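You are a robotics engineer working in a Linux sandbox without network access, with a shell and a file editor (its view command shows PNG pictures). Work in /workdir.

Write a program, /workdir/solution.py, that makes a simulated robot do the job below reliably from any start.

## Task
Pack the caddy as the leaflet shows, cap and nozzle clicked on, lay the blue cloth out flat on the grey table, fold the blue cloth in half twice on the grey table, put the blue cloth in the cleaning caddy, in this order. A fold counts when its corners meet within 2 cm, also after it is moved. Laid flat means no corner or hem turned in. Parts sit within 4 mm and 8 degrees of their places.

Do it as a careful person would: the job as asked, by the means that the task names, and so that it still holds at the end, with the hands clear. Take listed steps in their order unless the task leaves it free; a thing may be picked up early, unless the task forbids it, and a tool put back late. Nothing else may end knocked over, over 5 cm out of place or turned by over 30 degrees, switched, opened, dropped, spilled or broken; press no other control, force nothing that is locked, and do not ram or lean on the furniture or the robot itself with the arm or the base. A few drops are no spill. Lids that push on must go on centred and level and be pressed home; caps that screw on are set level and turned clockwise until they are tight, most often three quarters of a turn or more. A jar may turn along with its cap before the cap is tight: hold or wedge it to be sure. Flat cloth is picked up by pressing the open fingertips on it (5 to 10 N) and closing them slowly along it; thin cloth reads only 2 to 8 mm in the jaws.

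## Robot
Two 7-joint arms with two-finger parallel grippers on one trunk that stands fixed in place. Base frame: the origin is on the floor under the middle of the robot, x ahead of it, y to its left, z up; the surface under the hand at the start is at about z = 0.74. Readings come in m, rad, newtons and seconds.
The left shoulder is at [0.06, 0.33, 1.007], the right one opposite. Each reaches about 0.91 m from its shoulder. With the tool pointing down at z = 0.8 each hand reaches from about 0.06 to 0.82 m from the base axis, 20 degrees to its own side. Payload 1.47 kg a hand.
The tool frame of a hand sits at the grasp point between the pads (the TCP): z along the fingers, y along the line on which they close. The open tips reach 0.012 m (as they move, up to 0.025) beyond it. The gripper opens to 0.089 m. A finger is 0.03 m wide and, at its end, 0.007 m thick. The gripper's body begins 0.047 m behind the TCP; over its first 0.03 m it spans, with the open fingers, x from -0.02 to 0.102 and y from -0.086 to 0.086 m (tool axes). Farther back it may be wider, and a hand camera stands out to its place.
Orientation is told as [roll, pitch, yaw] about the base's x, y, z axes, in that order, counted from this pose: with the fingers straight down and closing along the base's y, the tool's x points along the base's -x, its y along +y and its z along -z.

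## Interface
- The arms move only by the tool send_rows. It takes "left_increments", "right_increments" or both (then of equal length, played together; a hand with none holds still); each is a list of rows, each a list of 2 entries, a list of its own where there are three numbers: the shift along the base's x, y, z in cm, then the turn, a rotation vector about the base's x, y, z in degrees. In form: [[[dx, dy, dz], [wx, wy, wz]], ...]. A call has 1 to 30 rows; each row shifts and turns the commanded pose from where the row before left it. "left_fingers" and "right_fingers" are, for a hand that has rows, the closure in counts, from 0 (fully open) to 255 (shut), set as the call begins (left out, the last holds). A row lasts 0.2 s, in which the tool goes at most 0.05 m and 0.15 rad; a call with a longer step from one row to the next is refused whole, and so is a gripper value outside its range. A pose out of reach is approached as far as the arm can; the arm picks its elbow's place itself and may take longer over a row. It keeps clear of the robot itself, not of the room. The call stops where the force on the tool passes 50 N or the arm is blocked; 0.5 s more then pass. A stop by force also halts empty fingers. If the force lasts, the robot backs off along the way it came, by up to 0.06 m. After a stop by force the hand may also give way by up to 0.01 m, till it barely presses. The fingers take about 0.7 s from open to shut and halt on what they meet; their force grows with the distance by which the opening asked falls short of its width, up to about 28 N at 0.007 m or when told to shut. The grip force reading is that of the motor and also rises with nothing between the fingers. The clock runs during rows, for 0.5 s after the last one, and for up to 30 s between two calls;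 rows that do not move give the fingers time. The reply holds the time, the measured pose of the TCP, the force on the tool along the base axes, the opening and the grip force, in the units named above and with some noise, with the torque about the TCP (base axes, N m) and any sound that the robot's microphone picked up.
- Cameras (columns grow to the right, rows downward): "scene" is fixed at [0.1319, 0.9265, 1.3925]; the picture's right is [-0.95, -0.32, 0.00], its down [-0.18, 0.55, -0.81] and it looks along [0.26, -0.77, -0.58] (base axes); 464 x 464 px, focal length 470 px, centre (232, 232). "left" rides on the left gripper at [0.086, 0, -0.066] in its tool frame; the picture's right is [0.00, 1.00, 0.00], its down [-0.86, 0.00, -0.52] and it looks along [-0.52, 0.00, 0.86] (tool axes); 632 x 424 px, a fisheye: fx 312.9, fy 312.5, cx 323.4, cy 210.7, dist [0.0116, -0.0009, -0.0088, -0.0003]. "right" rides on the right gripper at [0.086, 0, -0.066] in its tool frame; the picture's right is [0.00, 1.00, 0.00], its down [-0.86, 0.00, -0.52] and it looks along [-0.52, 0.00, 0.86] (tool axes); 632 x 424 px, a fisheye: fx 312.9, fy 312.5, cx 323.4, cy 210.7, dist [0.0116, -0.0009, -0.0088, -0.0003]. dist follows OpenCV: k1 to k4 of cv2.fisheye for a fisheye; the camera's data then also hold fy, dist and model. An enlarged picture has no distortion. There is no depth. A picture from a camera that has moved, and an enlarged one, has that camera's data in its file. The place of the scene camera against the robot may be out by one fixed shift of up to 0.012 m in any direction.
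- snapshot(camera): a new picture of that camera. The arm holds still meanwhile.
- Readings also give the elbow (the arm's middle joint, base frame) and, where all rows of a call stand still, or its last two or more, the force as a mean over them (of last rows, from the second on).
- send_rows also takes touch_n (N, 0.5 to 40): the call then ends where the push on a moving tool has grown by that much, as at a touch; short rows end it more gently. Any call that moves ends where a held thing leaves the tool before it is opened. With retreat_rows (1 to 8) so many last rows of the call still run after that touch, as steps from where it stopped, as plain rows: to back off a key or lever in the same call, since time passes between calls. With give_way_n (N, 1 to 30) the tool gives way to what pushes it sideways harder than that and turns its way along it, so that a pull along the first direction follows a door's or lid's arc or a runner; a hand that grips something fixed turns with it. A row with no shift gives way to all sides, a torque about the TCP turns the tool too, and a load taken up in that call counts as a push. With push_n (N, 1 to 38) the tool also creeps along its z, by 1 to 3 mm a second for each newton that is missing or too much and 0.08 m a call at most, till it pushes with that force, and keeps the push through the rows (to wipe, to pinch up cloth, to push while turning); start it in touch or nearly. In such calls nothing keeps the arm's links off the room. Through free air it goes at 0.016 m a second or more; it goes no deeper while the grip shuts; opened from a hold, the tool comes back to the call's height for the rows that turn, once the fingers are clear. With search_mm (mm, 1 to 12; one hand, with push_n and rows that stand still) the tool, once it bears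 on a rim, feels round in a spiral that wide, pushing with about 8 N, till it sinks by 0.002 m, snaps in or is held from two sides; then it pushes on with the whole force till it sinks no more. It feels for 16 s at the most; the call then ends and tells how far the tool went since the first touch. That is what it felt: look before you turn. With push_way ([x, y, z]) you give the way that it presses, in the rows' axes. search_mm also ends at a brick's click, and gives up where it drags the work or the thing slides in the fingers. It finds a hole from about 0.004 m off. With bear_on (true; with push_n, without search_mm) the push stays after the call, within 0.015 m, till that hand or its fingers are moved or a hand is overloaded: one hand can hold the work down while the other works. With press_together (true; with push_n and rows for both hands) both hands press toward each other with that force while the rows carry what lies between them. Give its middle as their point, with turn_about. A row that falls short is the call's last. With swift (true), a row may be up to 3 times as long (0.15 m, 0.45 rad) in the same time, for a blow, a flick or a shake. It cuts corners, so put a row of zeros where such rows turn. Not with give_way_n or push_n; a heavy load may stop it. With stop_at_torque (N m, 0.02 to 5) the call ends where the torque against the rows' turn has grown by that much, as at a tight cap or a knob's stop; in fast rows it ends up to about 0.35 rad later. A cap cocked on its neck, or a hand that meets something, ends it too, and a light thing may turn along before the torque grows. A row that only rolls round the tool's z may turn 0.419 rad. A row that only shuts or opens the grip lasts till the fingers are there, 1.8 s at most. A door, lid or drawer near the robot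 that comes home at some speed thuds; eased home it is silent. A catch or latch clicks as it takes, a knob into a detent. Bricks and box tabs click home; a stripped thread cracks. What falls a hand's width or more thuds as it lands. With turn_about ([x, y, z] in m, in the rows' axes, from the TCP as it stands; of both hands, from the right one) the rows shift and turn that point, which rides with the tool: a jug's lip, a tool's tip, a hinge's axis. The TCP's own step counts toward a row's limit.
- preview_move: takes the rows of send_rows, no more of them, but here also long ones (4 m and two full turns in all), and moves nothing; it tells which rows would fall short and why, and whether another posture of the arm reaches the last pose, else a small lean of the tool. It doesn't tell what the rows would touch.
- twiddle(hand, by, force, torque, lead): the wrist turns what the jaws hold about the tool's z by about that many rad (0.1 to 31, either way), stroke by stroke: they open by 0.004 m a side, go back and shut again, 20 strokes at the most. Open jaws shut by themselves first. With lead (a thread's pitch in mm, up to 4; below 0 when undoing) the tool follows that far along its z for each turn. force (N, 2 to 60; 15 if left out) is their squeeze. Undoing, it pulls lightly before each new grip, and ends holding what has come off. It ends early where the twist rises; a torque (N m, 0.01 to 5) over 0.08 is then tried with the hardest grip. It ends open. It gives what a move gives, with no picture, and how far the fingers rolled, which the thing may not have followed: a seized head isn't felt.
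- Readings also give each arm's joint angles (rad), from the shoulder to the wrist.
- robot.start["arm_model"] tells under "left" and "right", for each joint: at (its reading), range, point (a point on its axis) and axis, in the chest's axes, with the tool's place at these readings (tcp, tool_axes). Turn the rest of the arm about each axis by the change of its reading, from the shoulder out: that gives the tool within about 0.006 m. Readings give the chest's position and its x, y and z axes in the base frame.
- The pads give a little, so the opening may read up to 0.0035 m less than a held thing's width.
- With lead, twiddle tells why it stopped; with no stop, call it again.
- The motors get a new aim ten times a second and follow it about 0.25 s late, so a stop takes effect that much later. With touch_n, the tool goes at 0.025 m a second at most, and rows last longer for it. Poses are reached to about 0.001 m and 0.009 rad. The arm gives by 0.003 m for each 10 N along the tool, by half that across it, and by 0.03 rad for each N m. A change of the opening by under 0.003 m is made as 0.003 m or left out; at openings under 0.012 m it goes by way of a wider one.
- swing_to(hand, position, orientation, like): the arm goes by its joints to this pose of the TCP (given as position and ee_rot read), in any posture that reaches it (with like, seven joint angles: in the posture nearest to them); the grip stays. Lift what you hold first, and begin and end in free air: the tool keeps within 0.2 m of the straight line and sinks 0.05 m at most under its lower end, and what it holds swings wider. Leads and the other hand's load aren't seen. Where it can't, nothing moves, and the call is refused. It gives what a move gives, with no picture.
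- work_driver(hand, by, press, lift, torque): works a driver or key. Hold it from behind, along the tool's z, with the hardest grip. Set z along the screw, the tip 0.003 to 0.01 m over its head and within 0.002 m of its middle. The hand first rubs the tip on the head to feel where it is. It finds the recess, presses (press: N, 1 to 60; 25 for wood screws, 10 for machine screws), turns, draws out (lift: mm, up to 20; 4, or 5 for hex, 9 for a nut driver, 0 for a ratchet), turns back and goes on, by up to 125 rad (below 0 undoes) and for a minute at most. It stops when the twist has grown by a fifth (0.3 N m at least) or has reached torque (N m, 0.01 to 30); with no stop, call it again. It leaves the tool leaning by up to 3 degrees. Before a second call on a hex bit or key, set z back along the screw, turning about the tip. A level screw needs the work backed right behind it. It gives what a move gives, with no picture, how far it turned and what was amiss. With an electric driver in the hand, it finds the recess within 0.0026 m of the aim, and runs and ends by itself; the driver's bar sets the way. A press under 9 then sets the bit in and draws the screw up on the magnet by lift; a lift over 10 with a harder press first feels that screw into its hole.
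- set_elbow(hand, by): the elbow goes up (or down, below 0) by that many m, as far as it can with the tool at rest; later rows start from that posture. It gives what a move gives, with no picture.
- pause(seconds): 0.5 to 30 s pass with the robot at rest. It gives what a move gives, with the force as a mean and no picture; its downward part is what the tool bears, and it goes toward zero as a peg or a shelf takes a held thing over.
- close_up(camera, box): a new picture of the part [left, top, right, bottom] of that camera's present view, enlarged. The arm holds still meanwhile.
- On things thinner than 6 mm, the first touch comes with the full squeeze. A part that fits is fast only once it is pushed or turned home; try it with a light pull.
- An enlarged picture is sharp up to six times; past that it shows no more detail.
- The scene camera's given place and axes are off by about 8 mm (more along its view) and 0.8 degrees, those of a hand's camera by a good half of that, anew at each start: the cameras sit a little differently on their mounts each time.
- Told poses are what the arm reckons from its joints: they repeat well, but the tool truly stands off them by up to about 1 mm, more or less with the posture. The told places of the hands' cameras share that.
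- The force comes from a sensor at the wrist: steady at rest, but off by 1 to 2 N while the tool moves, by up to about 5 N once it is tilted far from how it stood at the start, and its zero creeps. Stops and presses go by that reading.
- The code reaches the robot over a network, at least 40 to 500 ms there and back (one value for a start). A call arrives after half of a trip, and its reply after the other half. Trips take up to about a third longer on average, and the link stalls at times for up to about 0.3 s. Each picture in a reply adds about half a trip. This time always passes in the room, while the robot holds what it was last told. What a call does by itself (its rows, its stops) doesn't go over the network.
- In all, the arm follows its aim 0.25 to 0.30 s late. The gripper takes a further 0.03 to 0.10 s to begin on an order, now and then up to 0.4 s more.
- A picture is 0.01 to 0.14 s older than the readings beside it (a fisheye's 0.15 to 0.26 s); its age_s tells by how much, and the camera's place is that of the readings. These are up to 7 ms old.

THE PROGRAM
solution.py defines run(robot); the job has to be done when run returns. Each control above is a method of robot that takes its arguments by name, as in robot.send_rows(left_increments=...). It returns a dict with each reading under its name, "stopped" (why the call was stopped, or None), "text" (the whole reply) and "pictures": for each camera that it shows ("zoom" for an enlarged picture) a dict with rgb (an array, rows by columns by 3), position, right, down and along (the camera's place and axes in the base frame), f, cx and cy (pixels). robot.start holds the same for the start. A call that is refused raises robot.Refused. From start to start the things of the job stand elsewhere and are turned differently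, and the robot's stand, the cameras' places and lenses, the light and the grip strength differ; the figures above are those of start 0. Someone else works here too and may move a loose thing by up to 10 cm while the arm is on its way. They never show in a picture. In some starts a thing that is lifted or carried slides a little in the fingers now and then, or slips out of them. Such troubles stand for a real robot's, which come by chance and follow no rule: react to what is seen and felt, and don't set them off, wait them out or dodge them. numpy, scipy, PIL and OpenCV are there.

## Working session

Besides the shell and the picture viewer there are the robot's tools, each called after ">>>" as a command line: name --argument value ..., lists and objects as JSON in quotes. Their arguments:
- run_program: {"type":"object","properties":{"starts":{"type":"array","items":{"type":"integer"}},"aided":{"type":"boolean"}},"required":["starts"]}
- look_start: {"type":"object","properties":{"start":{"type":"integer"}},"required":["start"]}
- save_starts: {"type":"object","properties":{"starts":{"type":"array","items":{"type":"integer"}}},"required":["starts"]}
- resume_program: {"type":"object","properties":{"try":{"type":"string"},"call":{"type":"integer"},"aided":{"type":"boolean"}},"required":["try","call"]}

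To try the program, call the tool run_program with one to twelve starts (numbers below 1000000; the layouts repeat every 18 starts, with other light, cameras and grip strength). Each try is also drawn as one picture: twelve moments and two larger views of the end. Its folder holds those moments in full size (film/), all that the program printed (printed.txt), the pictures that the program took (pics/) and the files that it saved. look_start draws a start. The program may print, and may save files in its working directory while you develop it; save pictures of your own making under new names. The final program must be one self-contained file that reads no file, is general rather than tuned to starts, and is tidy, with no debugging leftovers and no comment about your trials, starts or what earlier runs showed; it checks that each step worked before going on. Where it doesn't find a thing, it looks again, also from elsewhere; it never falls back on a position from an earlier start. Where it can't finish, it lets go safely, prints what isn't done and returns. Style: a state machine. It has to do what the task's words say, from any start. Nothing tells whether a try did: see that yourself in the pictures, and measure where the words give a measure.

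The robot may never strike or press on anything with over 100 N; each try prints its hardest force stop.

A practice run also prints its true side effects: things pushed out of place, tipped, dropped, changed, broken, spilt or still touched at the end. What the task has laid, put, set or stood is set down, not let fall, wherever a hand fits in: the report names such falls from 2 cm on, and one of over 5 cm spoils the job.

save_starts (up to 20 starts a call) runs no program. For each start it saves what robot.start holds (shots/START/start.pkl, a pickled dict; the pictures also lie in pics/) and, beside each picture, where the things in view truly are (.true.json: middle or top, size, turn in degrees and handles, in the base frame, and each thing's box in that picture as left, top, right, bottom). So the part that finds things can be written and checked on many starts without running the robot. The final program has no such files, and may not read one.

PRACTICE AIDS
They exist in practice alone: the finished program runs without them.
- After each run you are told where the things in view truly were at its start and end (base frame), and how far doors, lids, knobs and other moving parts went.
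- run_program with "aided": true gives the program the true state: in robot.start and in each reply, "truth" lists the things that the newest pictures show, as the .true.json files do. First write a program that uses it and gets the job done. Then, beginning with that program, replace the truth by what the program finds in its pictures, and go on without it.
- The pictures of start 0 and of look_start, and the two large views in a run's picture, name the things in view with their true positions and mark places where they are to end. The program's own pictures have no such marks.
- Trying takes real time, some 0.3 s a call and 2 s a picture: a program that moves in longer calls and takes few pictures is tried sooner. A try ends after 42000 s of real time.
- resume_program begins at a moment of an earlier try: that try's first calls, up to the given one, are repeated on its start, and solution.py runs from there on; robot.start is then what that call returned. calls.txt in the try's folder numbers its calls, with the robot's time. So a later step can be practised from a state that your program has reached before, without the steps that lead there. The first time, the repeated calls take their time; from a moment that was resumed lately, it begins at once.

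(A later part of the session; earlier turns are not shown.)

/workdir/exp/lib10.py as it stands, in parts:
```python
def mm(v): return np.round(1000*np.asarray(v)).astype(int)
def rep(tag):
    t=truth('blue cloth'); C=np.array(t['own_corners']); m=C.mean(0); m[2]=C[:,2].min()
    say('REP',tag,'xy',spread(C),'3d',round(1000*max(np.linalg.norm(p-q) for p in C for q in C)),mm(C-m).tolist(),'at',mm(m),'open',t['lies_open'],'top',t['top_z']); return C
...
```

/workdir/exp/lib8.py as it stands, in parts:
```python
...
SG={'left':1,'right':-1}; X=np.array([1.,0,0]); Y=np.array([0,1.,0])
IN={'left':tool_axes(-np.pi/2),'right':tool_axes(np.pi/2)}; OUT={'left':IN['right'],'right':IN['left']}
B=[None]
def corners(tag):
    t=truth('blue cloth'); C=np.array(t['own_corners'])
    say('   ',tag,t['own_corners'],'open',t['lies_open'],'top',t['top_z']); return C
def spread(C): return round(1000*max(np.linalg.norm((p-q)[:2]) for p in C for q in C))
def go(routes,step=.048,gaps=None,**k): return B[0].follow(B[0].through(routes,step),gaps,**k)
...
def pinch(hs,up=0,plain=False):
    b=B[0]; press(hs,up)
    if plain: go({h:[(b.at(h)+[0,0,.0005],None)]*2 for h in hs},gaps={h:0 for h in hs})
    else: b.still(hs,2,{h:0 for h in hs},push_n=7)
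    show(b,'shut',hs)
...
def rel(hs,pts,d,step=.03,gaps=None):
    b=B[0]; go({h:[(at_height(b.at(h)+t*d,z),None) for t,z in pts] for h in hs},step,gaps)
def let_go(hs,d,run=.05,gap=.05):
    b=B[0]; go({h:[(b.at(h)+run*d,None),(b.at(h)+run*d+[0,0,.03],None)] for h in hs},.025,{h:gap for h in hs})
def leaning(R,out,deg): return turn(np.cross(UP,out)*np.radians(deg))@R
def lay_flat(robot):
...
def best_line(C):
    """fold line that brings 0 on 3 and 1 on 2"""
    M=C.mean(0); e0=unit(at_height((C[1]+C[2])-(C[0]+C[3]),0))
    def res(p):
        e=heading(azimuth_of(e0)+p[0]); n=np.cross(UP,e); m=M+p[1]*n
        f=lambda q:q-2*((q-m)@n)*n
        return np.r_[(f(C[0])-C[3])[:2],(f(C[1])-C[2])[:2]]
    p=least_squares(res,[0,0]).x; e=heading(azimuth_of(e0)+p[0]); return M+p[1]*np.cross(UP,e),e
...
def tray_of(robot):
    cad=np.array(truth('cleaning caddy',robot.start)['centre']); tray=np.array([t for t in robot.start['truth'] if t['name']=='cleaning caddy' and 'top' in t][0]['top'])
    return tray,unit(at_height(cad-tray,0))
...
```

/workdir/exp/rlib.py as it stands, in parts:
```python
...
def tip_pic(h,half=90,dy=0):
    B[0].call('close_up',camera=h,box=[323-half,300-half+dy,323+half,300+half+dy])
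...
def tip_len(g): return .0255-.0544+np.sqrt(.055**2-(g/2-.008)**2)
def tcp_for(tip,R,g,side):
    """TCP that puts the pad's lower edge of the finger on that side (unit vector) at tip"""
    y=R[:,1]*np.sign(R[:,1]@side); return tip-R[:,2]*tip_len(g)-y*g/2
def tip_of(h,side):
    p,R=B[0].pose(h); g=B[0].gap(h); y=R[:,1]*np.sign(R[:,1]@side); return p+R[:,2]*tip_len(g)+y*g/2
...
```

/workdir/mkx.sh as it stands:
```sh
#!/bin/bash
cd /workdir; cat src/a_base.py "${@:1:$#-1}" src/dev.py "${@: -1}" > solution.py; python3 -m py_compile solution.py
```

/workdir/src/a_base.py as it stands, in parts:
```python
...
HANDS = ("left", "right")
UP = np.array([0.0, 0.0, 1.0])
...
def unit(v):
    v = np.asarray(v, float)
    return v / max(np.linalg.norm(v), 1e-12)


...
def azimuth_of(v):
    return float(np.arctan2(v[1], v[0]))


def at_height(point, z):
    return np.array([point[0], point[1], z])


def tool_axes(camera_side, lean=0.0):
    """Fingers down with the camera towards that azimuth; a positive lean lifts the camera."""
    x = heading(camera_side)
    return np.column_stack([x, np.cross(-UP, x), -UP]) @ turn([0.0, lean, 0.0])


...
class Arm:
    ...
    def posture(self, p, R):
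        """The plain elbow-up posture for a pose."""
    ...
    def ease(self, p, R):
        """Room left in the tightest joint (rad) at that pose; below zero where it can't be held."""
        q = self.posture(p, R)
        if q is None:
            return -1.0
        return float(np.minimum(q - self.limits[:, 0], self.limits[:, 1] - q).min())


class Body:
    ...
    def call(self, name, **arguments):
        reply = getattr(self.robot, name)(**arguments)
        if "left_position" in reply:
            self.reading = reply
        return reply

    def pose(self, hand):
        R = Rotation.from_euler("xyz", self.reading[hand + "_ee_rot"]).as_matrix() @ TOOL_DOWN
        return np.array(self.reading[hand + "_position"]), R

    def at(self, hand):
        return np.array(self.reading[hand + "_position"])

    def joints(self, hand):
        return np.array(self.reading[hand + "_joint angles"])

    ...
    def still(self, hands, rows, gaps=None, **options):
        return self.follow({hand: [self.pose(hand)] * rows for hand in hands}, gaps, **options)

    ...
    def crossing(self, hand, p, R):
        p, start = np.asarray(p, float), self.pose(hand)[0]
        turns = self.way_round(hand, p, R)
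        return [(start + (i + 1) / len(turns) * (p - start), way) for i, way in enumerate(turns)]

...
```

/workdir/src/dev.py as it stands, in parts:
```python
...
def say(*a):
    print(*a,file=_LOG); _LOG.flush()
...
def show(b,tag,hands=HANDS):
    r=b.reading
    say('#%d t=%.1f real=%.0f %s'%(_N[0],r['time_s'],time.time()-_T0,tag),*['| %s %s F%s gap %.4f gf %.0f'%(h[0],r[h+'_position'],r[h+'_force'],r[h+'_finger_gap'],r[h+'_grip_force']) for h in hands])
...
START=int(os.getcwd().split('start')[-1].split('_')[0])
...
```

View /workdir/v/m1.png

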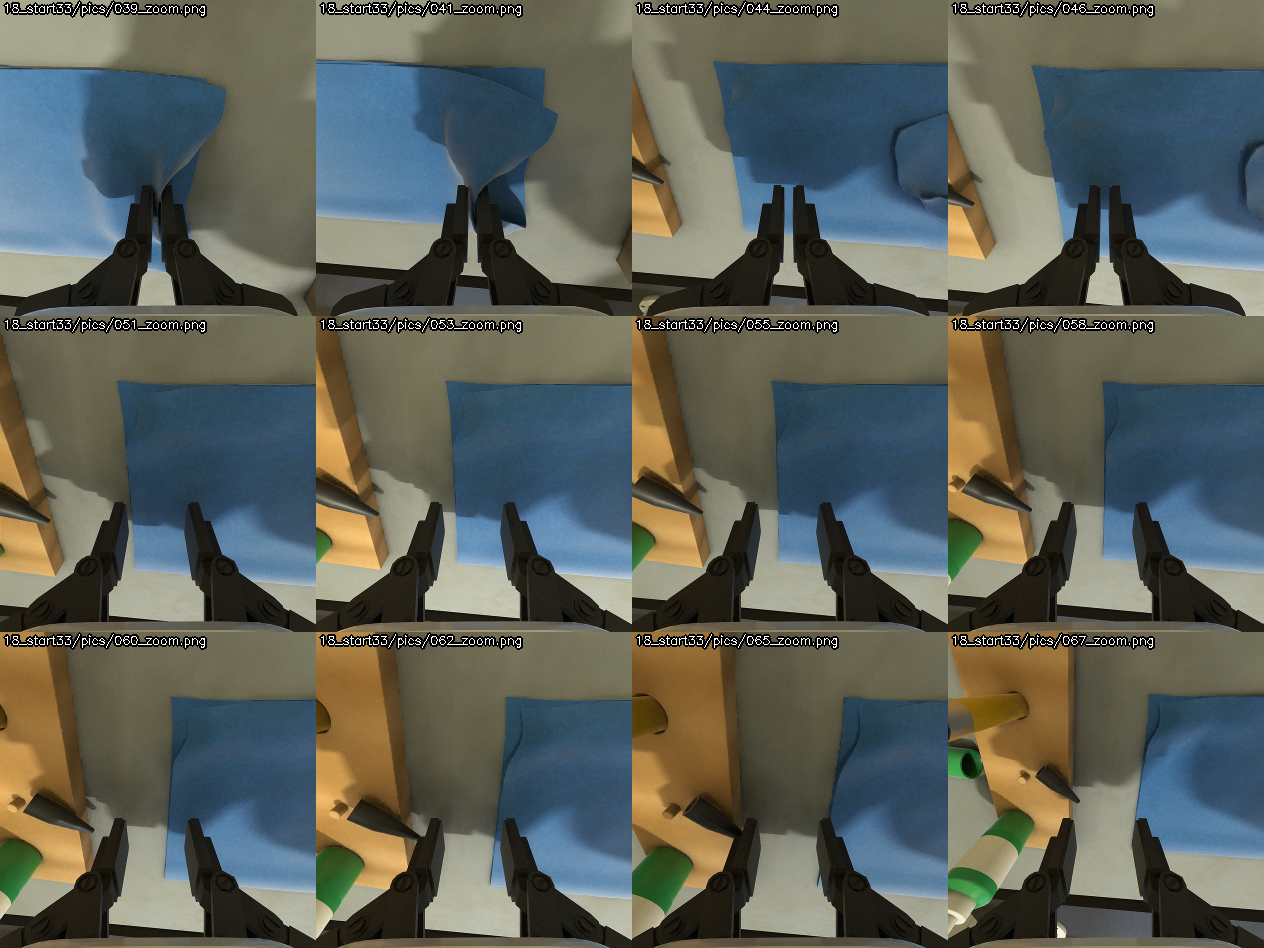

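```bash
cd /workdir
cat > exp/lib11.py <<'E'
def plough2(hem,out,cam,g=.048,lean=4,steps=3,push=5,off=.005,final=0.):
    b=B[0]; hs=list(hem); R={h:leaning(tool_axes(azimuth_of(cam[h])),out,lean) for h in hs}
    P={h:tcp_for(at_height(hem[h]+off*out,.7403),R[h],g,out) for h in hs}
    go({h:[(at_height(b.at(h),.88),None)]+b.crossing(h,[P[h][0],b.at(h)[1]+(SG[h]*.03 if len(hs)>1 else 0),.90],R[h]) for h in hs},gaps={h:g for h in hs})
    go({h:[(P[h]+.09*UP,R[h]),(P[h]+.012*UP,None),(P[h]+.003*UP,None)] for h in hs})
    go({h:[(P[h]-.001*UP,None)]*3 for h in hs},push_n=push); show(b,'pressed',hs)
    for k in range(1,steps):
        go({h:[(b.at(h)-out*g/steps/2,None)] for h in hs},gaps={h:g*(1-k/steps) for h in hs},push_n=push); show(b,'step',hs)
    go({h:[(b.at(h)-out*(g/steps-.006)/2+.001*UP,None)]*2 for h in hs},gaps={h:final for h in hs}); show(b,'shut',hs)
def fold_m1(yc,C,xo=.49):
    b=B[0]; gap=.04; inn=.015; e=unit(at_height(C[2]-C[3],0)); n=np.cross(e,UP)
    m,f=best_line(C); nn=np.cross(UP,f); e0=unit(at_height(C[1]-C[0],0)); o0=np.cross(e0,UP)
    aim={h:[(C[i]-2*((C[i]-m)@nn)*nn-C[j])@v for v in(o0,e0)] for h,i,j in(('left',3,0),('right',2,1))}; say('aim',mm(list(aim.values())).tolist())
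    P={'left':C[3]+.018*e+inn*n,'right':C[2]-.018*e+inn*n}; R={'left':tool_axes(azimuth_of(e)),'right':tool_axes(azimuth_of(-e))}
    go({h:[(at_height(P[h],.80),R[h])] for h in HANDS},gaps={h:gap for h in HANDS}); pinch(HANDS,plain=True); corners('pinched')
    w=np.linalg.norm(b.at('left')-b.at('right'))/2
    go({h:[(b.at(h)+[0,0,.03],None),([.52,yc+SG[h]*w,1.0],IN[h]),([xo,yc+SG[h]*w,1.125],None)] for h in HANDS},.04,{h:0 for h in HANDS})
    rel(HANDS,[(0,1.118),(.01,1.085),(.06,1.045),(.20,.915),(.16,.885),(.12,.845)],-X,.03); show(b,'over'); C=corners('over')
    e2=unit(at_height(C[1]-C[0],0)); o=np.cross(UP,e2)
    T={h:C[j]+aim[h][0]*o+aim[h][1]*e2 for h,j in(('left',0),('right',1))}; e3=unit(at_height(T['right']-T['left'],0)); o=np.cross(UP,e3); mid=(T['left']+T['right'])/2
    A={h:mid-SG[h]*w*e3-.041*o for h in HANDS}; R={'left':tool_axes(azimuth_of(e3)),'right':tool_axes(azimuth_of(-e3))}
    go({h:[(at_height(A[h]-.012*o,.825),R[h]),(at_height(A[h],.81),None)] for h in HANDS},.02); corners('held')
    let_go(HANDS,o); C=corners('FOLD1'); say('miss1',mm(C[3]-C[0]),mm(C[2]-C[1])); return C
def take_end(C1,g=.048):
    b=B[0]; A_,B_=(C1[0]+C1[3])/2,(C1[1]+C1[2])/2; e=unit(at_height(A_-B_,0)); o=np.cross(e,UP)
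    E=A_+e*abs((C1[0]-C1[3])@e)/2-o*abs((C1[0]-C1[3])@o)/2
    plough2({'left':E-.014*o,'right':E-.141*o},e,{'left':o,'right':-o},g); corners('pinched')
    return e,o,(b.at('left')-A_)@o,(A_-tip_of('left',-e))@e
def arc_pass(T,R,e,pts,g=.04):
    go({h:[(tcp_for(T[h]-t*e+z*UP,R[h],g,e),None) for t,z in pts] for h in T},.012)
ARC=[(.005,.006),(.011,.011),(.019,.013)]
def fold_s1(C1,kind,z0,extra):
    b=B[0]; e,o,lat,dep=take_end(C1); say('depth',mm(dep),'lat',mm(lat))
    P={h:b.at(h) for h in HANDS}; R={h:b.pose(h)[1] for h in HANDS}
    def target(C): return {h:at_height((C[1]+C[2])/2+(dep+extra)*e+lat*o+P[h]-P['left'],.766) for h in HANDS}
    A=target(C1); H=.175-dep-.015; arc=lambda h,s,z:(at_height(P[h]+s*(A[h]-P[h]),.767+z),None)
    go({h:[arc(h,.02,.02),arc(h,.2,.75*H),arc(h,.5,H),arc(h,.8,.62*H)] for h in HANDS},.025,{h:0 for h in HANDS})
    b.call('set_elbow',hand='left',by=.15); show(b,'over'); say('joints',b.joints('left'),b.reading['left_elbow'])
    A=target(corners('over')); T={h:at_height(A[h]+.003*e,.748+z0) for h in HANDS}
    go({h:[(tcp_for(T[h]+.012*e+.015*UP,R[h],.005,e),None),(tcp_for(T[h],R[h],.005,e),None)] for h in HANDS},.02); show(b,'down'); rep('held')
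    if kind in 'AB':
        for g in(.018,.030,.040): go({h:[(tcp_for(T[h],R[h],g,e),None)] for h in HANDS},gaps={h:g for h in HANDS})
        rep('opened')
        arc_pass(T,R,e,ARC+([(.029,.010),(.040,.003-z0),(.054,.003-z0),(.058,.03)] if kind=='A' else [(.045,.012),(.05,.03)]))
    else: go({h:[(b.at(h)-.065*e,None),(b.at(h)-.07*e+.03*UP,None)] for h in HANDS},.02,{h:.03 for h in HANDS})
    C=rep('PASS1'); tip_pic('left',150,-60)
    if kind!='A':
        T={h:at_height((C[1]+C[2])/2+.05*e+lat*o+P[h]-P['left'],.752) for h in HANDS}
        go({h:[(tcp_for(T[h]+.03*UP,R[h],.04,e),None)] for h in HANDS},gaps={h:.04 for h in HANDS})
        arc_pass(T,R,e,[(0,0),(.015,0),(.022,.005),(.030,.008),(.040,.004),(.050,-.001),(.064,-.001),(.068,.03)]); rep('PASS2'); tip_pic('left',150,-60)
    return -e,o
def fold_s2(C1,drag,zd,crease):
    b=B[0]
    if crease:
        A_,B_=(C1[0]+C1[3])/2,(C1[1]+C1[2])/2; e=unit(at_height(A_-B_,0)); o=np.cross(e,UP)
        for s in(.13,.055):
            Q={'left':A_-.165*o-(.175-s)*e,'right':B_-.165*o+(.175-s)*e}
            go({h:[(at_height(b.at(h),.81),None),(at_height(Q[h],.81),OUT[h] if 0 else None),(at_height(Q[h],.770),None)] for h in HANDS},gaps={h:0 for h in HANDS}) if s>.1 else None
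        go({h:[(at_height(b.at(h),.82),None)] for h in HANDS}); C1=corners('creased')
    e,o,lat,dep=take_end(C1); say('depth',mm(dep),'lat',mm(lat))
    P={h:b.at(h) for h in HANDS}; R={'left':tool_axes(azimuth_of(o)),'right':tool_axes(azimuth_of(-o))}
    go({h:[(P[h]+.03*UP,None),(at_height(P[h]-.08*e,.98),R[h]),(at_height(P[h]-.06*e,1.08),None),(at_height(P[h]+.01*e,1.115),None)] for h in HANDS},.035,{h:0 for h in HANDS}); corners('hang')
    lag={1.03:.085,1.0:.125}[zd]
    rel(HANDS,[(.01,1.08),(.05,1.045),(lag,zd),(lag+drag,zd)],-e,.025); corners('dragged')
    b.call('set_elbow',hand='left',by=.15)
    rel(HANDS,[(.20-lag,.915),(.16-lag,.885),(.12-lag,.85)],-e,.03); show(b,'over'); C=corners('over'); tip_pic('left',205,-90)
    A={h:(C[1]+C[2])/2-(dep+.004)*e+lat*o+P[h]-P['left'] for h in HANDS}
    go({h:[(at_height(A[h]-.012*e,.83),None),(at_height(A[h],.815),None)] for h in HANDS},.02); rep('held')
    let_go(HANDS,e); rep('PASS1'); tip_pic('left',205,-90)
    return e,o
def leave():
    b=B[0]
    go({'right':[(b.at('right')+[-.02,0,.08],None)],'left':[(b.at('left')+[.02,0,.08],None)]},gaps={h:.085 for h in HANDS})
    go({'left':[([b.at('left')[0],.33,1.0],None)],'right':[([b.at('right')[0],min(-.1,b.at('right')[1]),.92],None)]})
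def carry3(robot,diag,cg,depth,final):
    b=B[0]; h='right'; C=corners('before carry')
    tray,holes=tray_of(robot); side=np.cross(UP,holes); m=C.mean(0)
    P=m-diag*depth; best=None; arm=b.arms[h]
    for s1 in(1,-1):
        for s2 in(1,-1):
            d=unit(-holes+s2*side); a0=azimuth_of(s1*diag); a1=a0+azimuth_of(d)-azimuth_of(diag)
            R0,R1=tool_axes(a0),tool_axes(a1)
            score=min(arm.ease(at_height(P,.77),R0),arm.ease(at_height(P,.9),R0),arm.ease(at_height(tray-.15*d,1.0),R1),arm.ease(at_height(tray+.14*d,.8),R1))
            if score>0: score=min(score,.3)-.05*abs(arm.posture(at_height(P,.9),R0)[6]-arm.posture(at_height(tray,.9),R1)[6])+1
            if best is None or score>best[0]: best=(score,R0,R1,d,a0)
    score,R0,R1,d,a0=best; say('entry',d,score)
    go({h:b.crossing(h,at_height(P,.85),R0)},gaps={h:cg}); z=.7403+tip_len(cg)
    go({h:[(at_height(P,z+.012),None),(at_height(P,z+.003),None)]}); go({h:[(at_height(P,z-.001),None)]*3},push_n=5); show(b,'pressed',[h])
    b.still([h],2,{h:final},push_n=5); show(b,'shut',[h]); rep('pinched')
    go({h:[(b.at(h)+[0,0,.03],None),(at_height(b.at(h)-.08*diag,.91),None),(at_height(b.at(h)-.12*diag,1.04),None)]},.03); show(b,'up',[h]); rep('up')
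    go({h:b.crossing(h,at_height(tray-.16*d,1.04),R1)},.035); tf=.127-depth+.005
    go({h:[(at_height(tray+t*d,z),None) for t,z in[(-.16,1.0),(-.13,.975),(-.07,.94),(tf-.03,.825),(tf,.80)]]},.025); show(b,'in',[h]); rep('in')
    let_go([h],d,.01,.06); go({h:[(b.at(h)+[0,0,.05],None)]}); C=rep('END'); tip_pic(h,205,-90)
    Q=C.mean(0)-.016*d
    go({h:[(at_height(Q,.82),None),(at_height(Q,.777),None),(at_height(Q,.777),None),(at_height(Q,.87),None)]},.02,{h:0}); rep('ENDPAT'); tip_pic(h,205,-90)
E
cat > exp/e11.py <<'E'
VAR={9:('A',.002,0,(.07,.014,0)),27:('B',.002,0,(.08,.02,0)),45:('C',.003,0,(.085,.024,.008)),
     16:('A',.005,0,(.08,.02,.008)),34:('B',.005,0,(.085,.024,0)),52:('C',.006,0,(.07,.014,.008)),
     10:('S',.05,1.03,0,(.07,.014,0)),28:('S',.09,1.03,0,(.08,.02,0)),46:('S',.07,1.0,0,(.085,.024,.008)),
     7:('S',.09,1.0,0,(.08,.02,.008)),25:('S',.07,1.03,1,(.085,.024,0)),43:('S',.07,1.0,1,(.07,.014,.008))}
def experiment(robot):
    v=VAR[START]; say('layout',START%18,v)
    b,yc,C=lay_flat(robot); C=fold_m1(yc,C)
    end,o=fold_s2(C,*v[1:4]) if v[0]=='S' else fold_s1(C,*v[:3])
    leave(); C=rep('FOLD2')
    if spread(C)<45: carry3(robot,unit(end+o),*v[-1])
E
cat > s3.sh <<'E'
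#!/bin/bash
r=$1; pat=$2; shift; shift
for s in "$@"; do echo "== $s $(head -1 runs/${r}_start$s/log.txt)"; sed -n '/FLAT/,$p' runs/${r}_start$s/log.txt | grep -E "miss|TEXT|Error|STOP|Exception|$pat" | grep -v "changed by" | sed -E 's/\| ([lr]) \[[^]]*\] F\[[^]]*\]/\1/g; s/real=[0-9]+ //; s/([^0-9])0\./\1./g; s/, / /g; s/\] \[/|/g; s/ +/ /g; s/REP //; s/ at \[[^]]*\]//; s/out of reach approached as far as the arm can//' | cut -c1-140; done
E
chmod +x s3.sh; ./mkx.sh exp/lib8.py exp/lib10.py exp/rlib.py exp/lib11.py exp/e11.py
```

```text
(no output)
```

>>> run_program --starts '[9,27,45,16,34,52,10,28,46,7,25,43]' --aided true

```text
start 9: the program ran to its end; ended at 73 s after 34 calls; force stops 0; side effects: none; picture: runs/019_start9/film.png
truly, at the start (base frame, m): cleaning caddy middle [0.485, -0.422, 0.755], turned 75.0 degrees; screen spray middle [0.331, 0.294, 0.811], turned 116.0 degrees; keyboard brush middle [0.457, 0.334, 0.802], turned -73.0 degrees; air blower middle [0.541, 0.243, 0.766], turned 60.0 degrees; spray cap middle [0.413, 0.25, 0.754], turned -163.0 degrees; blower nozzle middle [0.553, 0.427, 0.754], turned 178.0 degrees; blue cloth middle [0.418, 0.067, 0.762], its own corners [[0.452, 0.169, 0.741], [0.358, 0.083, 0.741], [0.358, -0.044, 0.741], [0.514, 0.126, 0.742]], 25% lying open; grey table top [0.595, -0.035, 0.74], turned 90.0 degrees; cleaning caddy top [0.52, -0.432, 0.745], turned 75.0 degrees; parts board middle [0.457, 0.334, 0.753], turned -73.0 degrees
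truly, at the end (base frame, m): cleaning caddy middle [0.493, -0.469, 0.755], turned 81.0 degrees; screen spray middle [0.331, 0.294, 0.811], turned 116.0 degrees; keyboard brush middle [0.457, 0.334, 0.802], turned -73.0 degrees; air blower middle [0.541, 0.243, 0.766], turned 60.0 degrees; spray cap middle [0.413, 0.25, 0.754], turned -163.0 degrees; blower nozzle middle [0.553, 0.427, 0.754], turned 178.0 degrees; blue cloth middle [0.408, -0.025, 0.742], its own corners [[0.494, 0.152, 0.741], [0.484, -0.191, 0.741], [0.498, -0.202, 0.741], [0.493, 0.15, 0.743]], 51% lying open; grey table top [0.595, -0.035, 0.74], turned 90.0 degrees; cleaning caddy top [0.529, -0.474, 0.745], turned 81.0 degrees; parts board middle [0.457, 0.334, 0.753], turned -73.0 degrees
truly, parts that move: cardboard file first side turns from 90 (shut) to 0 (open) degrees: -0 at the start, -0 to -0 on the way, -0 at the end; cardboard file second side turns from 90 (shut) to 0 (open) degrees: -0 at the start, -0 to -0 on the way, -0 at the end

start 27: the program ran to its end; ended at 116 s after 49 calls; force stops 0; side effects: none; picture: runs/019_start27/film.png
truly, at the start (base frame, m): cleaning caddy middle [0.485, -0.422, 0.755], turned 75.0 degrees; screen spray middle [0.331, 0.294, 0.811], turned 116.0 degrees; keyboard brush middle [0.457, 0.334, 0.802], turned -73.0 degrees; air blower middle [0.541, 0.243, 0.766], turned 60.0 degrees; spray cap middle [0.413, 0.25, 0.754], turned -163.0 degrees; blower nozzle middle [0.553, 0.427, 0.754], turned 178.0 degrees; blue cloth middle [0.418, 0.067, 0.762], its own corners [[0.452, 0.169, 0.741], [0.358, 0.083, 0.741], [0.358, -0.044, 0.741], [0.514, 0.126, 0.742]], 25% lying open; grey table top [0.595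, -0.035, 0.74], turned 90.0 degrees; cleaning caddy top [0.52, -0.432, 0.745], turned 75.0 degrees; parts board middle [0.457, 0.334, 0.753], turned -73.0 degrees
truly, at the end (base frame, m): cleaning caddy middle [0.482, -0.427, 0.755], turned 77.0 degrees; screen spray middle [0.331, 0.294, 0.811], turned 116.0 degrees; keyboard brush middle [0.457, 0.334, 0.802], turned -73.0 degrees; air blower middle [0.541, 0.243, 0.766], turned 60.0 degrees; spray cap middle [0.413, 0.25, 0.754], turned -163.0 degrees; blower nozzle middle [0.553, 0.427, 0.754], turned 178.0 degrees; blue cloth middle [0.531, -0.451, 0.755], its own corners [[0.608, -0.533, 0.762], [0.613, -0.522, 0.746], [0.608, -0.544, 0.747], [0.606, -0.533, 0.757]], 24% lying open; grey table top [0.595, -0.035, 0.74], turned 90.0 degrees; cleaning caddy top [0.517, -0.435, 0.745], turned 77.0 degrees; teal t-shirt middle [0.813, -0.435, 0.776], its own corners (two of the hem, then the upper outer ends) [[0.734, -0.44, 0.745], [0.806, -0.432, 0.745], [0.863, -0.534, 0.745], [0.758, -0.359, 0.745]], the middle of its top edge [0.897, -0.458, 0.749], 20% lying open; parts board middle [0.457, 0.334, 0.753], turned -73.0 degrees; returns basket middle [0.81, -0.445, 0.76], turned -90.0 degrees; green plug middle [0.58, -0.827, 0.746], turned 0.0 degrees; green plug middle [0.632, -0.835, 0.746], turned 0.0 degrees; blue plug middle [0.534, -0.837, 0.746], turned 0.0 degrees; blue plug middle [0.482, -0.829, 0.746], turned 0.0 degrees

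start 45: the program ran to its end; ended at 83 s after 34 calls; force stops 0; side effects: none; picture: runs/019_start45/film.png
truly, at the start (base frame, m): cleaning caddy middle [0.485, -0.422, 0.755], turned 75.0 degrees; screen spray middle [0.331, 0.294, 0.811], turned 116.0 degrees; keyboard brush middle [0.457, 0.334, 0.802], turned -73.0 degrees; air blower middle [0.541, 0.243, 0.766], turned 60.0 degrees; spray cap middle [0.413, 0.25, 0.754], turned -163.0 degrees; blower nozzle middle [0.553, 0.427, 0.754], turned 178.0 degrees; blue cloth middle [0.418, 0.067, 0.762], its own corners [[0.452, 0.169, 0.741], [0.358, 0.083, 0.741], [0.358, -0.044, 0.741], [0.514, 0.126, 0.742]], 25% lying open; grey table top [0.595, -0.035, 0.74], turned 90.0 degrees; cleaning caddy top [0.52, -0.432, 0.745], turned 75.0 degrees; parts board middle [0.457, 0.334, 0.753], turned -73.0 degrees
truly, at the end (base frame, m): cleaning caddy middle [0.498, -0.471, 0.755], turned 82.0 degrees; screen spray middle [0.331, 0.294, 0.811], turned 116.0 degrees; keyboard brush middle [0.457, 0.334, 0.802], turned -73.0 degrees; air blower middle [0.541, 0.243, 0.766], turned 60.0 degrees; spray cap middle [0.413, 0.25, 0.754], turned -163.0 degrees; blower nozzle middle [0.553, 0.427, 0.754], turned 178.0 degrees; blue cloth middle [0.408, -0.027, 0.742], its own corners [[0.495, 0.15, 0.741], [0.484, -0.192, 0.741], [0.492, -0.205, 0.741], [0.494, 0.146, 0.744]], 51% lying open; grey table top [0.595, -0.035, 0.74], turned 90.0 degrees; cleaning caddy top [0.533, -0.476, 0.745], turned 82.0 degrees; parts board middle [0.457, 0.334, 0.753], turned -73.0 degrees

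start 16: the program ran to its end; ended at 110 s after 46 calls; force stops 0; side effects: none; picture: runs/019_start16/film.png
truly, at the start (base frame, m): cleaning caddy middle [0.446, -0.447, 0.755], turned 39.0 degrees; screen spray middle [0.449, 0.298, 0.811], turned -95.0 degrees; keyboard brush middle [0.387, 0.304, 0.802], turned -95.0 degrees; air blower middle [0.244, 0.428, 0.766], turned -8.0 degrees; spray cap middle [0.255, 0.278, 0.773], turned 152.0 degrees; blower nozzle middle [0.344, 0.345, 0.764], turned 89.0 degrees; blue cloth middle [0.454, -0.088, 0.761], its own corners [[0.472, 0.016, 0.741], [0.422, -0.083, 0.741], [0.406, -0.22, 0.741], [0.557, -0.029, 0.742]], 27% lying open; grey table top [0.595, -0.085, 0.74], turned 90.0 degrees; cleaning caddy top [0.469, -0.476, 0.745], turned 39.0 degrees; parts board middle [0.387, 0.304, 0.753], turned -95.0 degrees; teal t-shirt middle [0.813, -0.486, 0.776], its own corners (two of the hem, then the upper outer ends) [[0.734, -0.49, 0.745], [0.806, -0.482, 0.745], [0.862, -0.584, 0.745], [0.758, -0.409, 0.745]], the middle of its top edge [0.897, -0.509, 0.749], 20% lying open
truly, at the end (base frame, m): cleaning caddy middle [0.446, -0.447, 0.755], turned 39.0 degrees; screen spray middle [0.449, 0.298, 0.811], turned -95.0 degrees; keyboard brush middle [0.387, 0.304, 0.802], turned -95.0 degrees; air blower middle [0.244, 0.428, 0.766], turned -8.0 degrees; spray cap middle [0.255, 0.278, 0.773], turned 152.0 degrees; blower nozzle middle [0.344, 0.345, 0.764], turned 89.0 degrees; blue cloth middle [0.458, -0.499, 0.761], its own corners [[0.446, -0.605, 0.75], [0.459, -0.602, 0.746], [0.443, -0.612, 0.749], [0.443, -0.604, 0.75]], 21% lying open; grey table top [0.595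, -0.085, 0.74], turned 90.0 degrees; cleaning caddy top [0.469, -0.476, 0.745], turned 39.0 degrees; parts board middle [0.387, 0.304, 0.753], turned -95.0 degrees; blue plug middle [0.534, -0.888, 0.746], turned 0.0 degrees; green plug middle [0.58, -0.877, 0.746], turned 0.0 degrees; green plug middle [0.632, -0.885, 0.746], turned 0.0 degrees; teal t-shirt middle [0.813, -0.486, 0.776], its own corners (two of the hem, then the upper outer ends) [[0.734, -0.49, 0.745], [0.806, -0.482, 0.745], [0.862, -0.584, 0.745], [0.758, -0.409, 0.745]], the middle of its top edge [0.897, -0.509, 0.749], 20% lying open; returns basket middle [0.81, -0.495, 0.76], turned -90.0 degrees
truly, parts that move: cardboard file low outer wall turns from 90 (shut) to 0 (open) degrees: 0 at the start, 0 to 0 on the way, 0 at the end

start 34: the program ran to its end; ended at 86 s after 37 calls; force stops 0; side effects: none; picture: runs/019_start34/film.png
truly, at the start (base frame, m): cleaning caddy middle [0.447, -0.447, 0.755], turned 39.0 degrees; screen spray middle [0.449, 0.298, 0.811], turned -95.0 degrees; keyboard brush middle [0.387, 0.304, 0.802], turned -95.0 degrees; air blower middle [0.243, 0.428, 0.766], turned -8.0 degrees; spray cap middle [0.255, 0.278, 0.773], turned 152.0 degrees; blower nozzle middle [0.344, 0.345, 0.764], turned 89.0 degrees; blue cloth middle [0.454, -0.088, 0.761], its own corners [[0.472, 0.016, 0.741], [0.422, -0.083, 0.741], [0.406, -0.22, 0.741], [0.557, -0.029, 0.742]], 27% lying open; grey table top [0.595, -0.085, 0.74], turned 90.0 degrees; cleaning caddy top [0.469, -0.475, 0.745], turned 39.0 degrees; parts board middle [0.387, 0.304, 0.753], turned -95.0 degrees
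truly, at the end (base frame, m): cleaning caddy middle [0.45, -0.461, 0.755], turned 40.0 degrees; screen spray middle [0.449, 0.298, 0.811], turned -95.0 degrees; keyboard brush middle [0.387, 0.304, 0.802], turned -95.0 degrees; air blower middle [0.243, 0.428, 0.766], turned -8.0 degrees; spray cap middle [0.255, 0.278, 0.773], turned 152.0 degrees; blower nozzle middle [0.344, 0.345, 0.764], turned 89.0 degrees; blue cloth middle [0.404, -0.023, 0.742], its own corners [[0.486, 0.156, 0.741], [0.485, -0.189, 0.742], [0.495, -0.198, 0.741], [0.483, 0.15, 0.743]], 50% lying open; grey table top [0.595, -0.085, 0.74], turned 90.0 degrees; cleaning caddy top [0.473, -0.488, 0.745], turned 40.0 degrees; parts board middle [0.387, 0.304, 0.753], turned -95.0 degrees

start 52: the program ran to its end; ended at 98 s after 46 calls; force stops 0; side effects: none; picture: runs/019_start52/film.png
truly, at the start (base frame, m): cleaning caddy middle [0.447, -0.447, 0.755], turned 39.0 degrees; screen spray middle [0.449, 0.298, 0.811], turned -95.0 degrees; keyboard brush middle [0.387, 0.304, 0.802], turned -95.0 degrees; air blower middle [0.243, 0.428, 0.766], turned -8.0 degrees; spray cap middle [0.255, 0.278, 0.773], turned 152.0 degrees; blower nozzle middle [0.344, 0.345, 0.764], turned 89.0 degrees; blue cloth middle [0.454, -0.088, 0.761], its own corners [[0.472, 0.016, 0.741], [0.422, -0.083, 0.741], [0.406, -0.22, 0.741], [0.557, -0.029, 0.742]], 27% lying open; grey table top [0.595, -0.085, 0.74], turned 90.0 degrees; cleaning caddy top [0.469, -0.475, 0.745], turned 39.0 degrees; parts board middle [0.387, 0.304, 0.753], turned -95.0 degrees
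truly, at the end (base frame, m): cleaning caddy middle [0.447, -0.447, 0.755], turned 39.0 degrees; screen spray middle [0.449, 0.298, 0.811], turned -95.0 degrees; keyboard brush middle [0.387, 0.304, 0.802], turned -95.0 degrees; air blower middle [0.243, 0.428, 0.766], turned -8.0 degrees; spray cap middle [0.255, 0.278, 0.773], turned 152.0 degrees; blower nozzle middle [0.344, 0.345, 0.764], turned 89.0 degrees; blue cloth middle [0.472, -0.502, 0.755], its own corners [[0.473, -0.613, 0.749], [0.474, -0.604, 0.746], [0.462, -0.613, 0.746], [0.464, -0.613, 0.748]], 24% lying open; grey table top [0.595, -0.085, 0.74], turned 90.0 degrees; cleaning caddy top [0.469, -0.475, 0.745], turned 39.0 degrees; parts board middle [0.387, 0.304, 0.753], turned -95.0 degrees; blue plug middle [0.534, -0.887, 0.746], turned 0.0 degrees; green plug middle [0.58, -0.877, 0.746], turned 0.0 degrees; green plug middle [0.632, -0.885, 0.746], turned 0.0 degrees; teal t-shirt middle [0.813, -0.485, 0.776], its own corners (two of the hem, then the upper outer ends) [[0.734, -0.49, 0.745], [0.806, -0.482, 0.745], [0.863, -0.584, 0.745], [0.758, -0.409, 0.745]], the middle of its top edge [0.897, -0.508, 0.749], 20% lying open; returns basket middle [0.81, -0.495, 0.76], turned -90.0 degrees
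truly, parts that move: cardboard file second side low ear turns from 90 (shut) to 0 (open) degrees: 0 at the start, 0 to 0 on the way, 0 at the end; cardboard file first side low ear turns from 90 (shut) to 0 (open) degrees: 0 at the start, 0 to 0 on the way, 0 at the end; cardboard file low outer wall turns from 90 (shut) to 0 (open) degrees: 0 at the start, 0 to 0 on the way, 0 at the end

start 10: the program ran to its end; ended at 116 s after 46 calls; force stops 0; side effects: none; picture: runs/019_start10/film.png
truly, at the start (base frame, m): cleaning caddy middle [0.448, -0.497, 0.755], turned 4.0 degrees; screen spray middle [0.3, 0.389, 0.758], turned -108.0 degrees; keyboard brush middle [0.518, 0.302, 0.802], turned -108.0 degrees; air blower middle [0.626, 0.145, 0.766], turned 155.0 degrees; spray cap middle [0.469, 0.416, 0.755], turned 111.0 degrees; blower nozzle middle [0.536, 0.235, 0.746], turned 39.0 degrees; blue cloth middle [0.441, 0.042, 0.761], its own corners [[0.474, 0.15, 0.741], [0.4, 0.071, 0.741], [0.377, -0.086, 0.741], [0.559, 0.046, 0.745]], 24% lying open; grey table top [0.595, -0.085, 0.74], turned 90.0 degrees; cleaning caddy top [0.45, -0.533, 0.745], turned 4.0 degrees; parts board middle [0.518, 0.302, 0.753], turned -108.0 degrees
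truly, at the end (base frame, m): cleaning caddy middle [0.448, -0.497, 0.755], turned 4.0 degrees; screen spray middle [0.3, 0.389, 0.758], turned -108.0 degrees; keyboard brush middle [0.518, 0.302, 0.802], turned -108.0 degrees; air blower middle [0.626, 0.145, 0.766], turned 155.0 degrees; spray cap middle [0.469, 0.416, 0.755], turned 111.0 degrees; blower nozzle middle [0.536, 0.235, 0.746], turned 39.0 degrees; blue cloth middle [0.467, -0.553, 0.759], its own corners [[0.566, -0.623, 0.746], [0.552, -0.619, 0.747], [0.546, -0.632, 0.751], [0.564, -0.625, 0.747]], 23% lying open; grey table top [0.595, -0.085, 0.74], turned 90.0 degrees; cleaning caddy top [0.45, -0.533, 0.745], turned 4.0 degrees; parts board middle [0.518, 0.302, 0.753], turned -108.0 degrees; green plug middle [0.58, -0.877, 0.746], turned 0.0 degrees; blue plug middle [0.482, -0.879, 0.746], turned 0.0 degrees; blue plug middle [0.534, -0.887, 0.746], turned 0.0 degrees; teal t-shirt middle [0.813, -0.485, 0.776], its own corners (two of the hem, then the upper outer ends) [[0.734, -0.49, 0.745], [0.806, -0.482, 0.745], [0.863, -0.584, 0.745], [0.758, -0.409, 0.745]], the middle of its top edge [0.897, -0.508, 0.749], 20% lying open; returns basket middle [0.81, -0.495, 0.76], turned -90.0 degrees; blue lead middle [0.508, -1.024, 0.743]

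start 28: the program ran to its end; ended at 113 s after 46 calls; force stops 0; side effects: none; picture: runs/019_start28/film.png
truly, at the start (base frame, m): cleaning caddy middle [0.448, -0.497, 0.755], turned 4.0 degrees; screen spray middle [0.3, 0.389, 0.758], turned -108.0 degrees; keyboard brush middle [0.518, 0.302, 0.802], turned -108.0 degrees; air blower middle [0.626, 0.145, 0.766], turned 155.0 degrees; spray cap middle [0.469, 0.416, 0.755], turned 111.0 degrees; blower nozzle middle [0.536, 0.235, 0.746], turned 39.0 degrees; blue cloth middle [0.441, 0.042, 0.761], its own corners [[0.474, 0.15, 0.741], [0.4, 0.071, 0.741], [0.377, -0.086, 0.741], [0.559, 0.046, 0.745]], 24% lying open; grey table top [0.595, -0.085, 0.74], turned 90.0 degrees; cleaning caddy top [0.45, -0.533, 0.745], turned 4.0 degrees; parts board middle [0.518, 0.302, 0.753], turned -108.0 degrees; teal t-shirt middle [0.813, -0.485, 0.776], its own corners (two of the hem, then the upper outer ends) [[0.734, -0.49, 0.745], [0.806, -0.482, 0.745], [0.863, -0.584, 0.745], [0.758, -0.409, 0.745]], the middle of its top edge [0.897, -0.508, 0.749], 20% lying open
truly, at the end (base frame, m): cleaning caddy middle [0.448, -0.497, 0.755], turned 4.0 degrees; screen spray middle [0.3, 0.389, 0.758], turned -108.0 degrees; keyboard brush middle [0.518, 0.302, 0.802], turned -108.0 degrees; air blower middle [0.626, 0.145, 0.766], turned 155.0 degrees; spray cap middle [0.469, 0.416, 0.755], turned 111.0 degrees; blower nozzle middle [0.536, 0.235, 0.746], turned 39.0 degrees; blue cloth middle [0.473, -0.535, 0.755], its own corners [[0.571, -0.591, 0.747], [0.57, -0.594, 0.747], [0.565, -0.615, 0.746], [0.571, -0.592, 0.75]], 24% lying open; grey table top [0.595, -0.085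, 0.74], turned 90.0 degrees; cleaning caddy top [0.45, -0.533, 0.745], turned 4.0 degrees; parts board middle [0.518, 0.302, 0.753], turned -108.0 degrees; teal t-shirt middle [0.813, -0.485, 0.776], its own corners (two of the hem, then the upper outer ends) [[0.734, -0.49, 0.745], [0.806, -0.482, 0.745], [0.863, -0.584, 0.745], [0.758, -0.409, 0.745]], the middle of its top edge [0.897, -0.508, 0.749], 20% lying open; returns basket middle [0.81, -0.495, 0.76], turned -90.0 degrees; green plug middle [0.58, -0.877, 0.746], turned 0.0 degrees; blue plug middle [0.534, -0.887, 0.746], turned 0.0 degrees; blue plug middle [0.482, -0.879, 0.746], turned 0.0 degrees

start 46: the program ran to its end; ended at 104 s after 46 calls; force stops 0; side effects: none; picture: runs/019_start46/film.png
truly, at the start (base frame, m): cleaning caddy middle [0.448, -0.497, 0.755], turned 4.0 degrees; screen spray middle [0.3, 0.389, 0.758], turned -108.0 degrees; keyboard brush middle [0.518, 0.302, 0.802], turned -108.0 degrees; air blower middle [0.626, 0.145, 0.766], turned 155.0 degrees; spray cap middle [0.469, 0.416, 0.755], turned 111.0 degrees; blower nozzle middle [0.536, 0.235, 0.746], turned 39.0 degrees; blue cloth middle [0.441, 0.042, 0.761], its own corners [[0.474, 0.15, 0.741], [0.4, 0.071, 0.741], [0.377, -0.086, 0.741], [0.559, 0.046, 0.745]], 24% lying open; grey table top [0.595, -0.085, 0.74], turned 90.0 degrees; cleaning caddy top [0.45, -0.533, 0.745], turned 4.0 degrees; parts board middle [0.518, 0.302, 0.753], turned -108.0 degrees
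truly, at the end (base frame, m): cleaning caddy middle [0.448, -0.497, 0.755], turned 4.0 degrees; screen spray middle [0.3, 0.389, 0.758], turned -108.0 degrees; keyboard brush middle [0.518, 0.302, 0.802], turned -108.0 degrees; air blower middle [0.626, 0.145, 0.766], turned 155.0 degrees; spray cap middle [0.469, 0.416, 0.755], turned 111.0 degrees; blower nozzle middle [0.536, 0.235, 0.746], turned 39.0 degrees; blue cloth middle [0.468, -0.547, 0.758], its own corners [[0.568, -0.61, 0.746], [0.557, -0.605, 0.746], [0.535, -0.618, 0.746], [0.567, -0.611, 0.748]], 23% lying open; grey table top [0.595, -0.085, 0.74], turned 90.0 degrees; cleaning caddy top [0.45, -0.533, 0.745], turned 4.0 degrees; parts board middle [0.518, 0.302, 0.753], turned -108.0 degrees; green plug middle [0.58, -0.877, 0.746], turned 0.0 degrees; blue plug middle [0.482, -0.879, 0.746], turned 0.0 degrees; blue plug middle [0.534, -0.887, 0.746], turned 0.0 degrees; teal t-shirt middle [0.813, -0.485, 0.776], its own corners (two of the hem, then the upper outer ends) [[0.734, -0.49, 0.745], [0.806, -0.482, 0.745], [0.863, -0.584, 0.745], [0.758, -0.409, 0.745]], the middle of its top edge [0.897, -0.508, 0.749], 20% lying open; returns basket middle [0.81, -0.495, 0.76], turned -90.0 degrees; blue lead middle [0.508, -1.024, 0.743]

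start 7: the program ran to its end; ended at 84 s after 34 calls; force stops 0; side effects: none; picture: runs/019_start7/film.png
truly, at the start (base frame, m): cleaning caddy middle [0.426, -0.499, 0.755], turned 35.0 degrees; screen spray middle [0.435, 0.359, 0.811], turned 170.0 degrees; keyboard brush middle [0.53, 0.314, 0.802], turned -101.0 degrees; air blower middle [0.678, 0.253, 0.805], turned 65.0 degrees; spray cap middle [0.376, 0.33, 0.773], turned -13.0 degrees; blower nozzle middle [0.601, 0.265, 0.764], turned 72.0 degrees; blue cloth middle [0.484, -0.026, 0.759], its own corners [[0.514, 0.082, 0.741], [0.456, -0.024, 0.741], [0.409, -0.156, 0.741], [0.592, 0.017, 0.744]], 27% lying open; grey table top [0.595, -0.085, 0.74], turned 90.0 degrees; cleaning caddy top [0.447, -0.529, 0.745], turned 35.0 degrees; parts board middle [0.53, 0.314, 0.753], turned -101.0 degrees; teal t-shirt middle [0.813, -0.485, 0.776], its own corners (two of the hem, then the upper outer ends) [[0.734, -0.49, 0.745], [0.806, -0.482, 0.745], [0.863, -0.584, 0.745], [0.758, -0.409, 0.745]], the middle of its top edge [0.897, -0.508, 0.749], 20% lying open; returns basket middle [0.81, -0.495, 0.76], turned -90.0 degrees
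truly, at the end (base frame, m): cleaning caddy middle [0.426, -0.499, 0.755], turned 35.0 degrees; screen spray middle [0.435, 0.359, 0.811], turned 170.0 degrees; keyboard brush middle [0.53, 0.314, 0.802], turned -101.0 degrees; air blower middle [0.678, 0.253, 0.805], turned 65.0 degrees; spray cap middle [0.376, 0.33, 0.773], turned -13.0 degrees; blower nozzle middle [0.601, 0.265, 0.764], turned 72.0 degrees; blue cloth middle [0.359, -0.055, 0.748], its own corners [[0.352, 0.016, 0.745], [0.375, 0.034, 0.741], [0.487, 0.019, 0.741], [0.425, 0.012, 0.743]], 31% lying open; grey table top [0.595, -0.085, 0.74], turned 90.0 degrees; cleaning caddy top [0.447, -0.529, 0.745], turned 35.0 degrees; parts board middle [0.53, 0.314, 0.753], turned -101.0 degrees

start 25: the program ran to its end; ended at 104 s after 48 calls; force stops 0; side effects: none; picture: runs/019_start25/film.png
truly, at the start (base frame, m): cleaning caddy middle [0.426, -0.499, 0.755], turned 35.0 degrees; screen spray middle [0.435, 0.359, 0.811], turned 170.0 degrees; keyboard brush middle [0.53, 0.314, 0.802], turned -101.0 degrees; air blower middle [0.678, 0.253, 0.805], turned 65.0 degrees; spray cap middle [0.376, 0.33, 0.773], turned -13.0 degrees; blower nozzle middle [0.601, 0.265, 0.764], turned 72.0 degrees; blue cloth middle [0.484, -0.026, 0.759], its own corners [[0.514, 0.082, 0.741], [0.456, -0.024, 0.741], [0.409, -0.156, 0.741], [0.592, 0.017, 0.744]], 27% lying open; grey table top [0.595, -0.085, 0.74], turned 90.0 degrees; cleaning caddy top [0.447, -0.529, 0.745], turned 35.0 degrees; parts board middle [0.53, 0.314, 0.753], turned -101.0 degrees
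truly, at the end (base frame, m): cleaning caddy middle [0.426, -0.499, 0.755], turned 35.0 degrees; screen spray middle [0.435, 0.359, 0.811], turned 170.0 degrees; keyboard brush middle [0.53, 0.314, 0.802], turned -101.0 degrees; air blower middle [0.678, 0.253, 0.805], turned 65.0 degrees; spray cap middle [0.376, 0.33, 0.773], turned -13.0 degrees; blower nozzle middle [0.601, 0.265, 0.764], turned 72.0 degrees; blue cloth middle [0.472, -0.529, 0.758], its own corners [[0.587, -0.557, 0.746], [0.584, -0.532, 0.746], [0.57, -0.573, 0.746], [0.588, -0.552, 0.746]], 23% lying open; grey table top [0.595, -0.085, 0.74], turned 90.0 degrees; cleaning caddy top [0.447, -0.529, 0.745], turned 35.0 degrees; parts board middle [0.53, 0.314, 0.753], turned -101.0 degrees; teal t-shirt middle [0.813, -0.485, 0.776], its own corners (two of the hem, then the upper outer ends) [[0.734, -0.49, 0.745], [0.806, -0.482, 0.745], [0.863, -0.584, 0.745], [0.758, -0.409, 0.745]], the middle of its top edge [0.897, -0.508, 0.749], 20% lying open; returns basket middle [0.81, -0.495, 0.76], turned -90.0 degrees; green plug middle [0.58, -0.877, 0.746], turned 0.0 degrees; blue plug middle [0.534, -0.887, 0.746], turned 0.0 degrees; blue plug middle [0.482, -0.879, 0.746], turned 0.0 degrees; green plug middle [0.632, -0.885, 0.746], turned 0.0 degrees

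start 43: the program ran to its end; ended at 81 s after 36 calls; force stops 0; side effects: none; picture: runs/019_start43/film.png
truly, at the start (base frame, m): cleaning caddy middle [0.426, -0.499, 0.755], turned 35.0 degrees; screen spray middle [0.435, 0.359, 0.811], turned 170.0 degrees; keyboard brush middle [0.53, 0.314, 0.802], turned -101.0 degrees; air blower middle [0.678, 0.253, 0.805], turned 65.0 degrees; spray cap middle [0.376, 0.33, 0.773], turned -13.0 degrees; blower nozzle middle [0.601, 0.265, 0.764], turned 72.0 degrees; blue cloth middle [0.484, -0.026, 0.759], its own corners [[0.514, 0.082, 0.741], [0.456, -0.024, 0.741], [0.409, -0.156, 0.741], [0.592, 0.017, 0.744]], 27% lying open; grey table top [0.595, -0.085, 0.74], turned 90.0 degrees; cleaning caddy top [0.447, -0.529, 0.745], turned 35.0 degrees; parts board middle [0.53, 0.314, 0.753], turned -101.0 degrees
truly, at the end (base frame, m): cleaning caddy middle [0.426, -0.499, 0.755], turned 35.0 degrees; screen spray middle [0.435, 0.359, 0.811], turned 170.0 degrees; keyboard brush middle [0.53, 0.314, 0.802], turned -101.0 degrees; air blower middle [0.678, 0.253, 0.805], turned 65.0 degrees; spray cap middle [0.376, 0.33, 0.773], turned -13.0 degrees; blower nozzle middle [0.601, 0.265, 0.764], turned 72.0 degrees; blue cloth middle [0.37, -0.03, 0.753], its own corners [[0.41, -0.034, 0.742], [0.386, 0.07, 0.741], [0.504, 0.022, 0.741], [0.412, 0.04, 0.747]], 28% lying open; grey table top [0.595, -0.085, 0.74], turned 90.0 degrees; cleaning caddy top [0.447, -0.529, 0.745], turned 35.0 degrees; parts board middle [0.53, 0.314, 0.753], turned -101.0 degrees
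```

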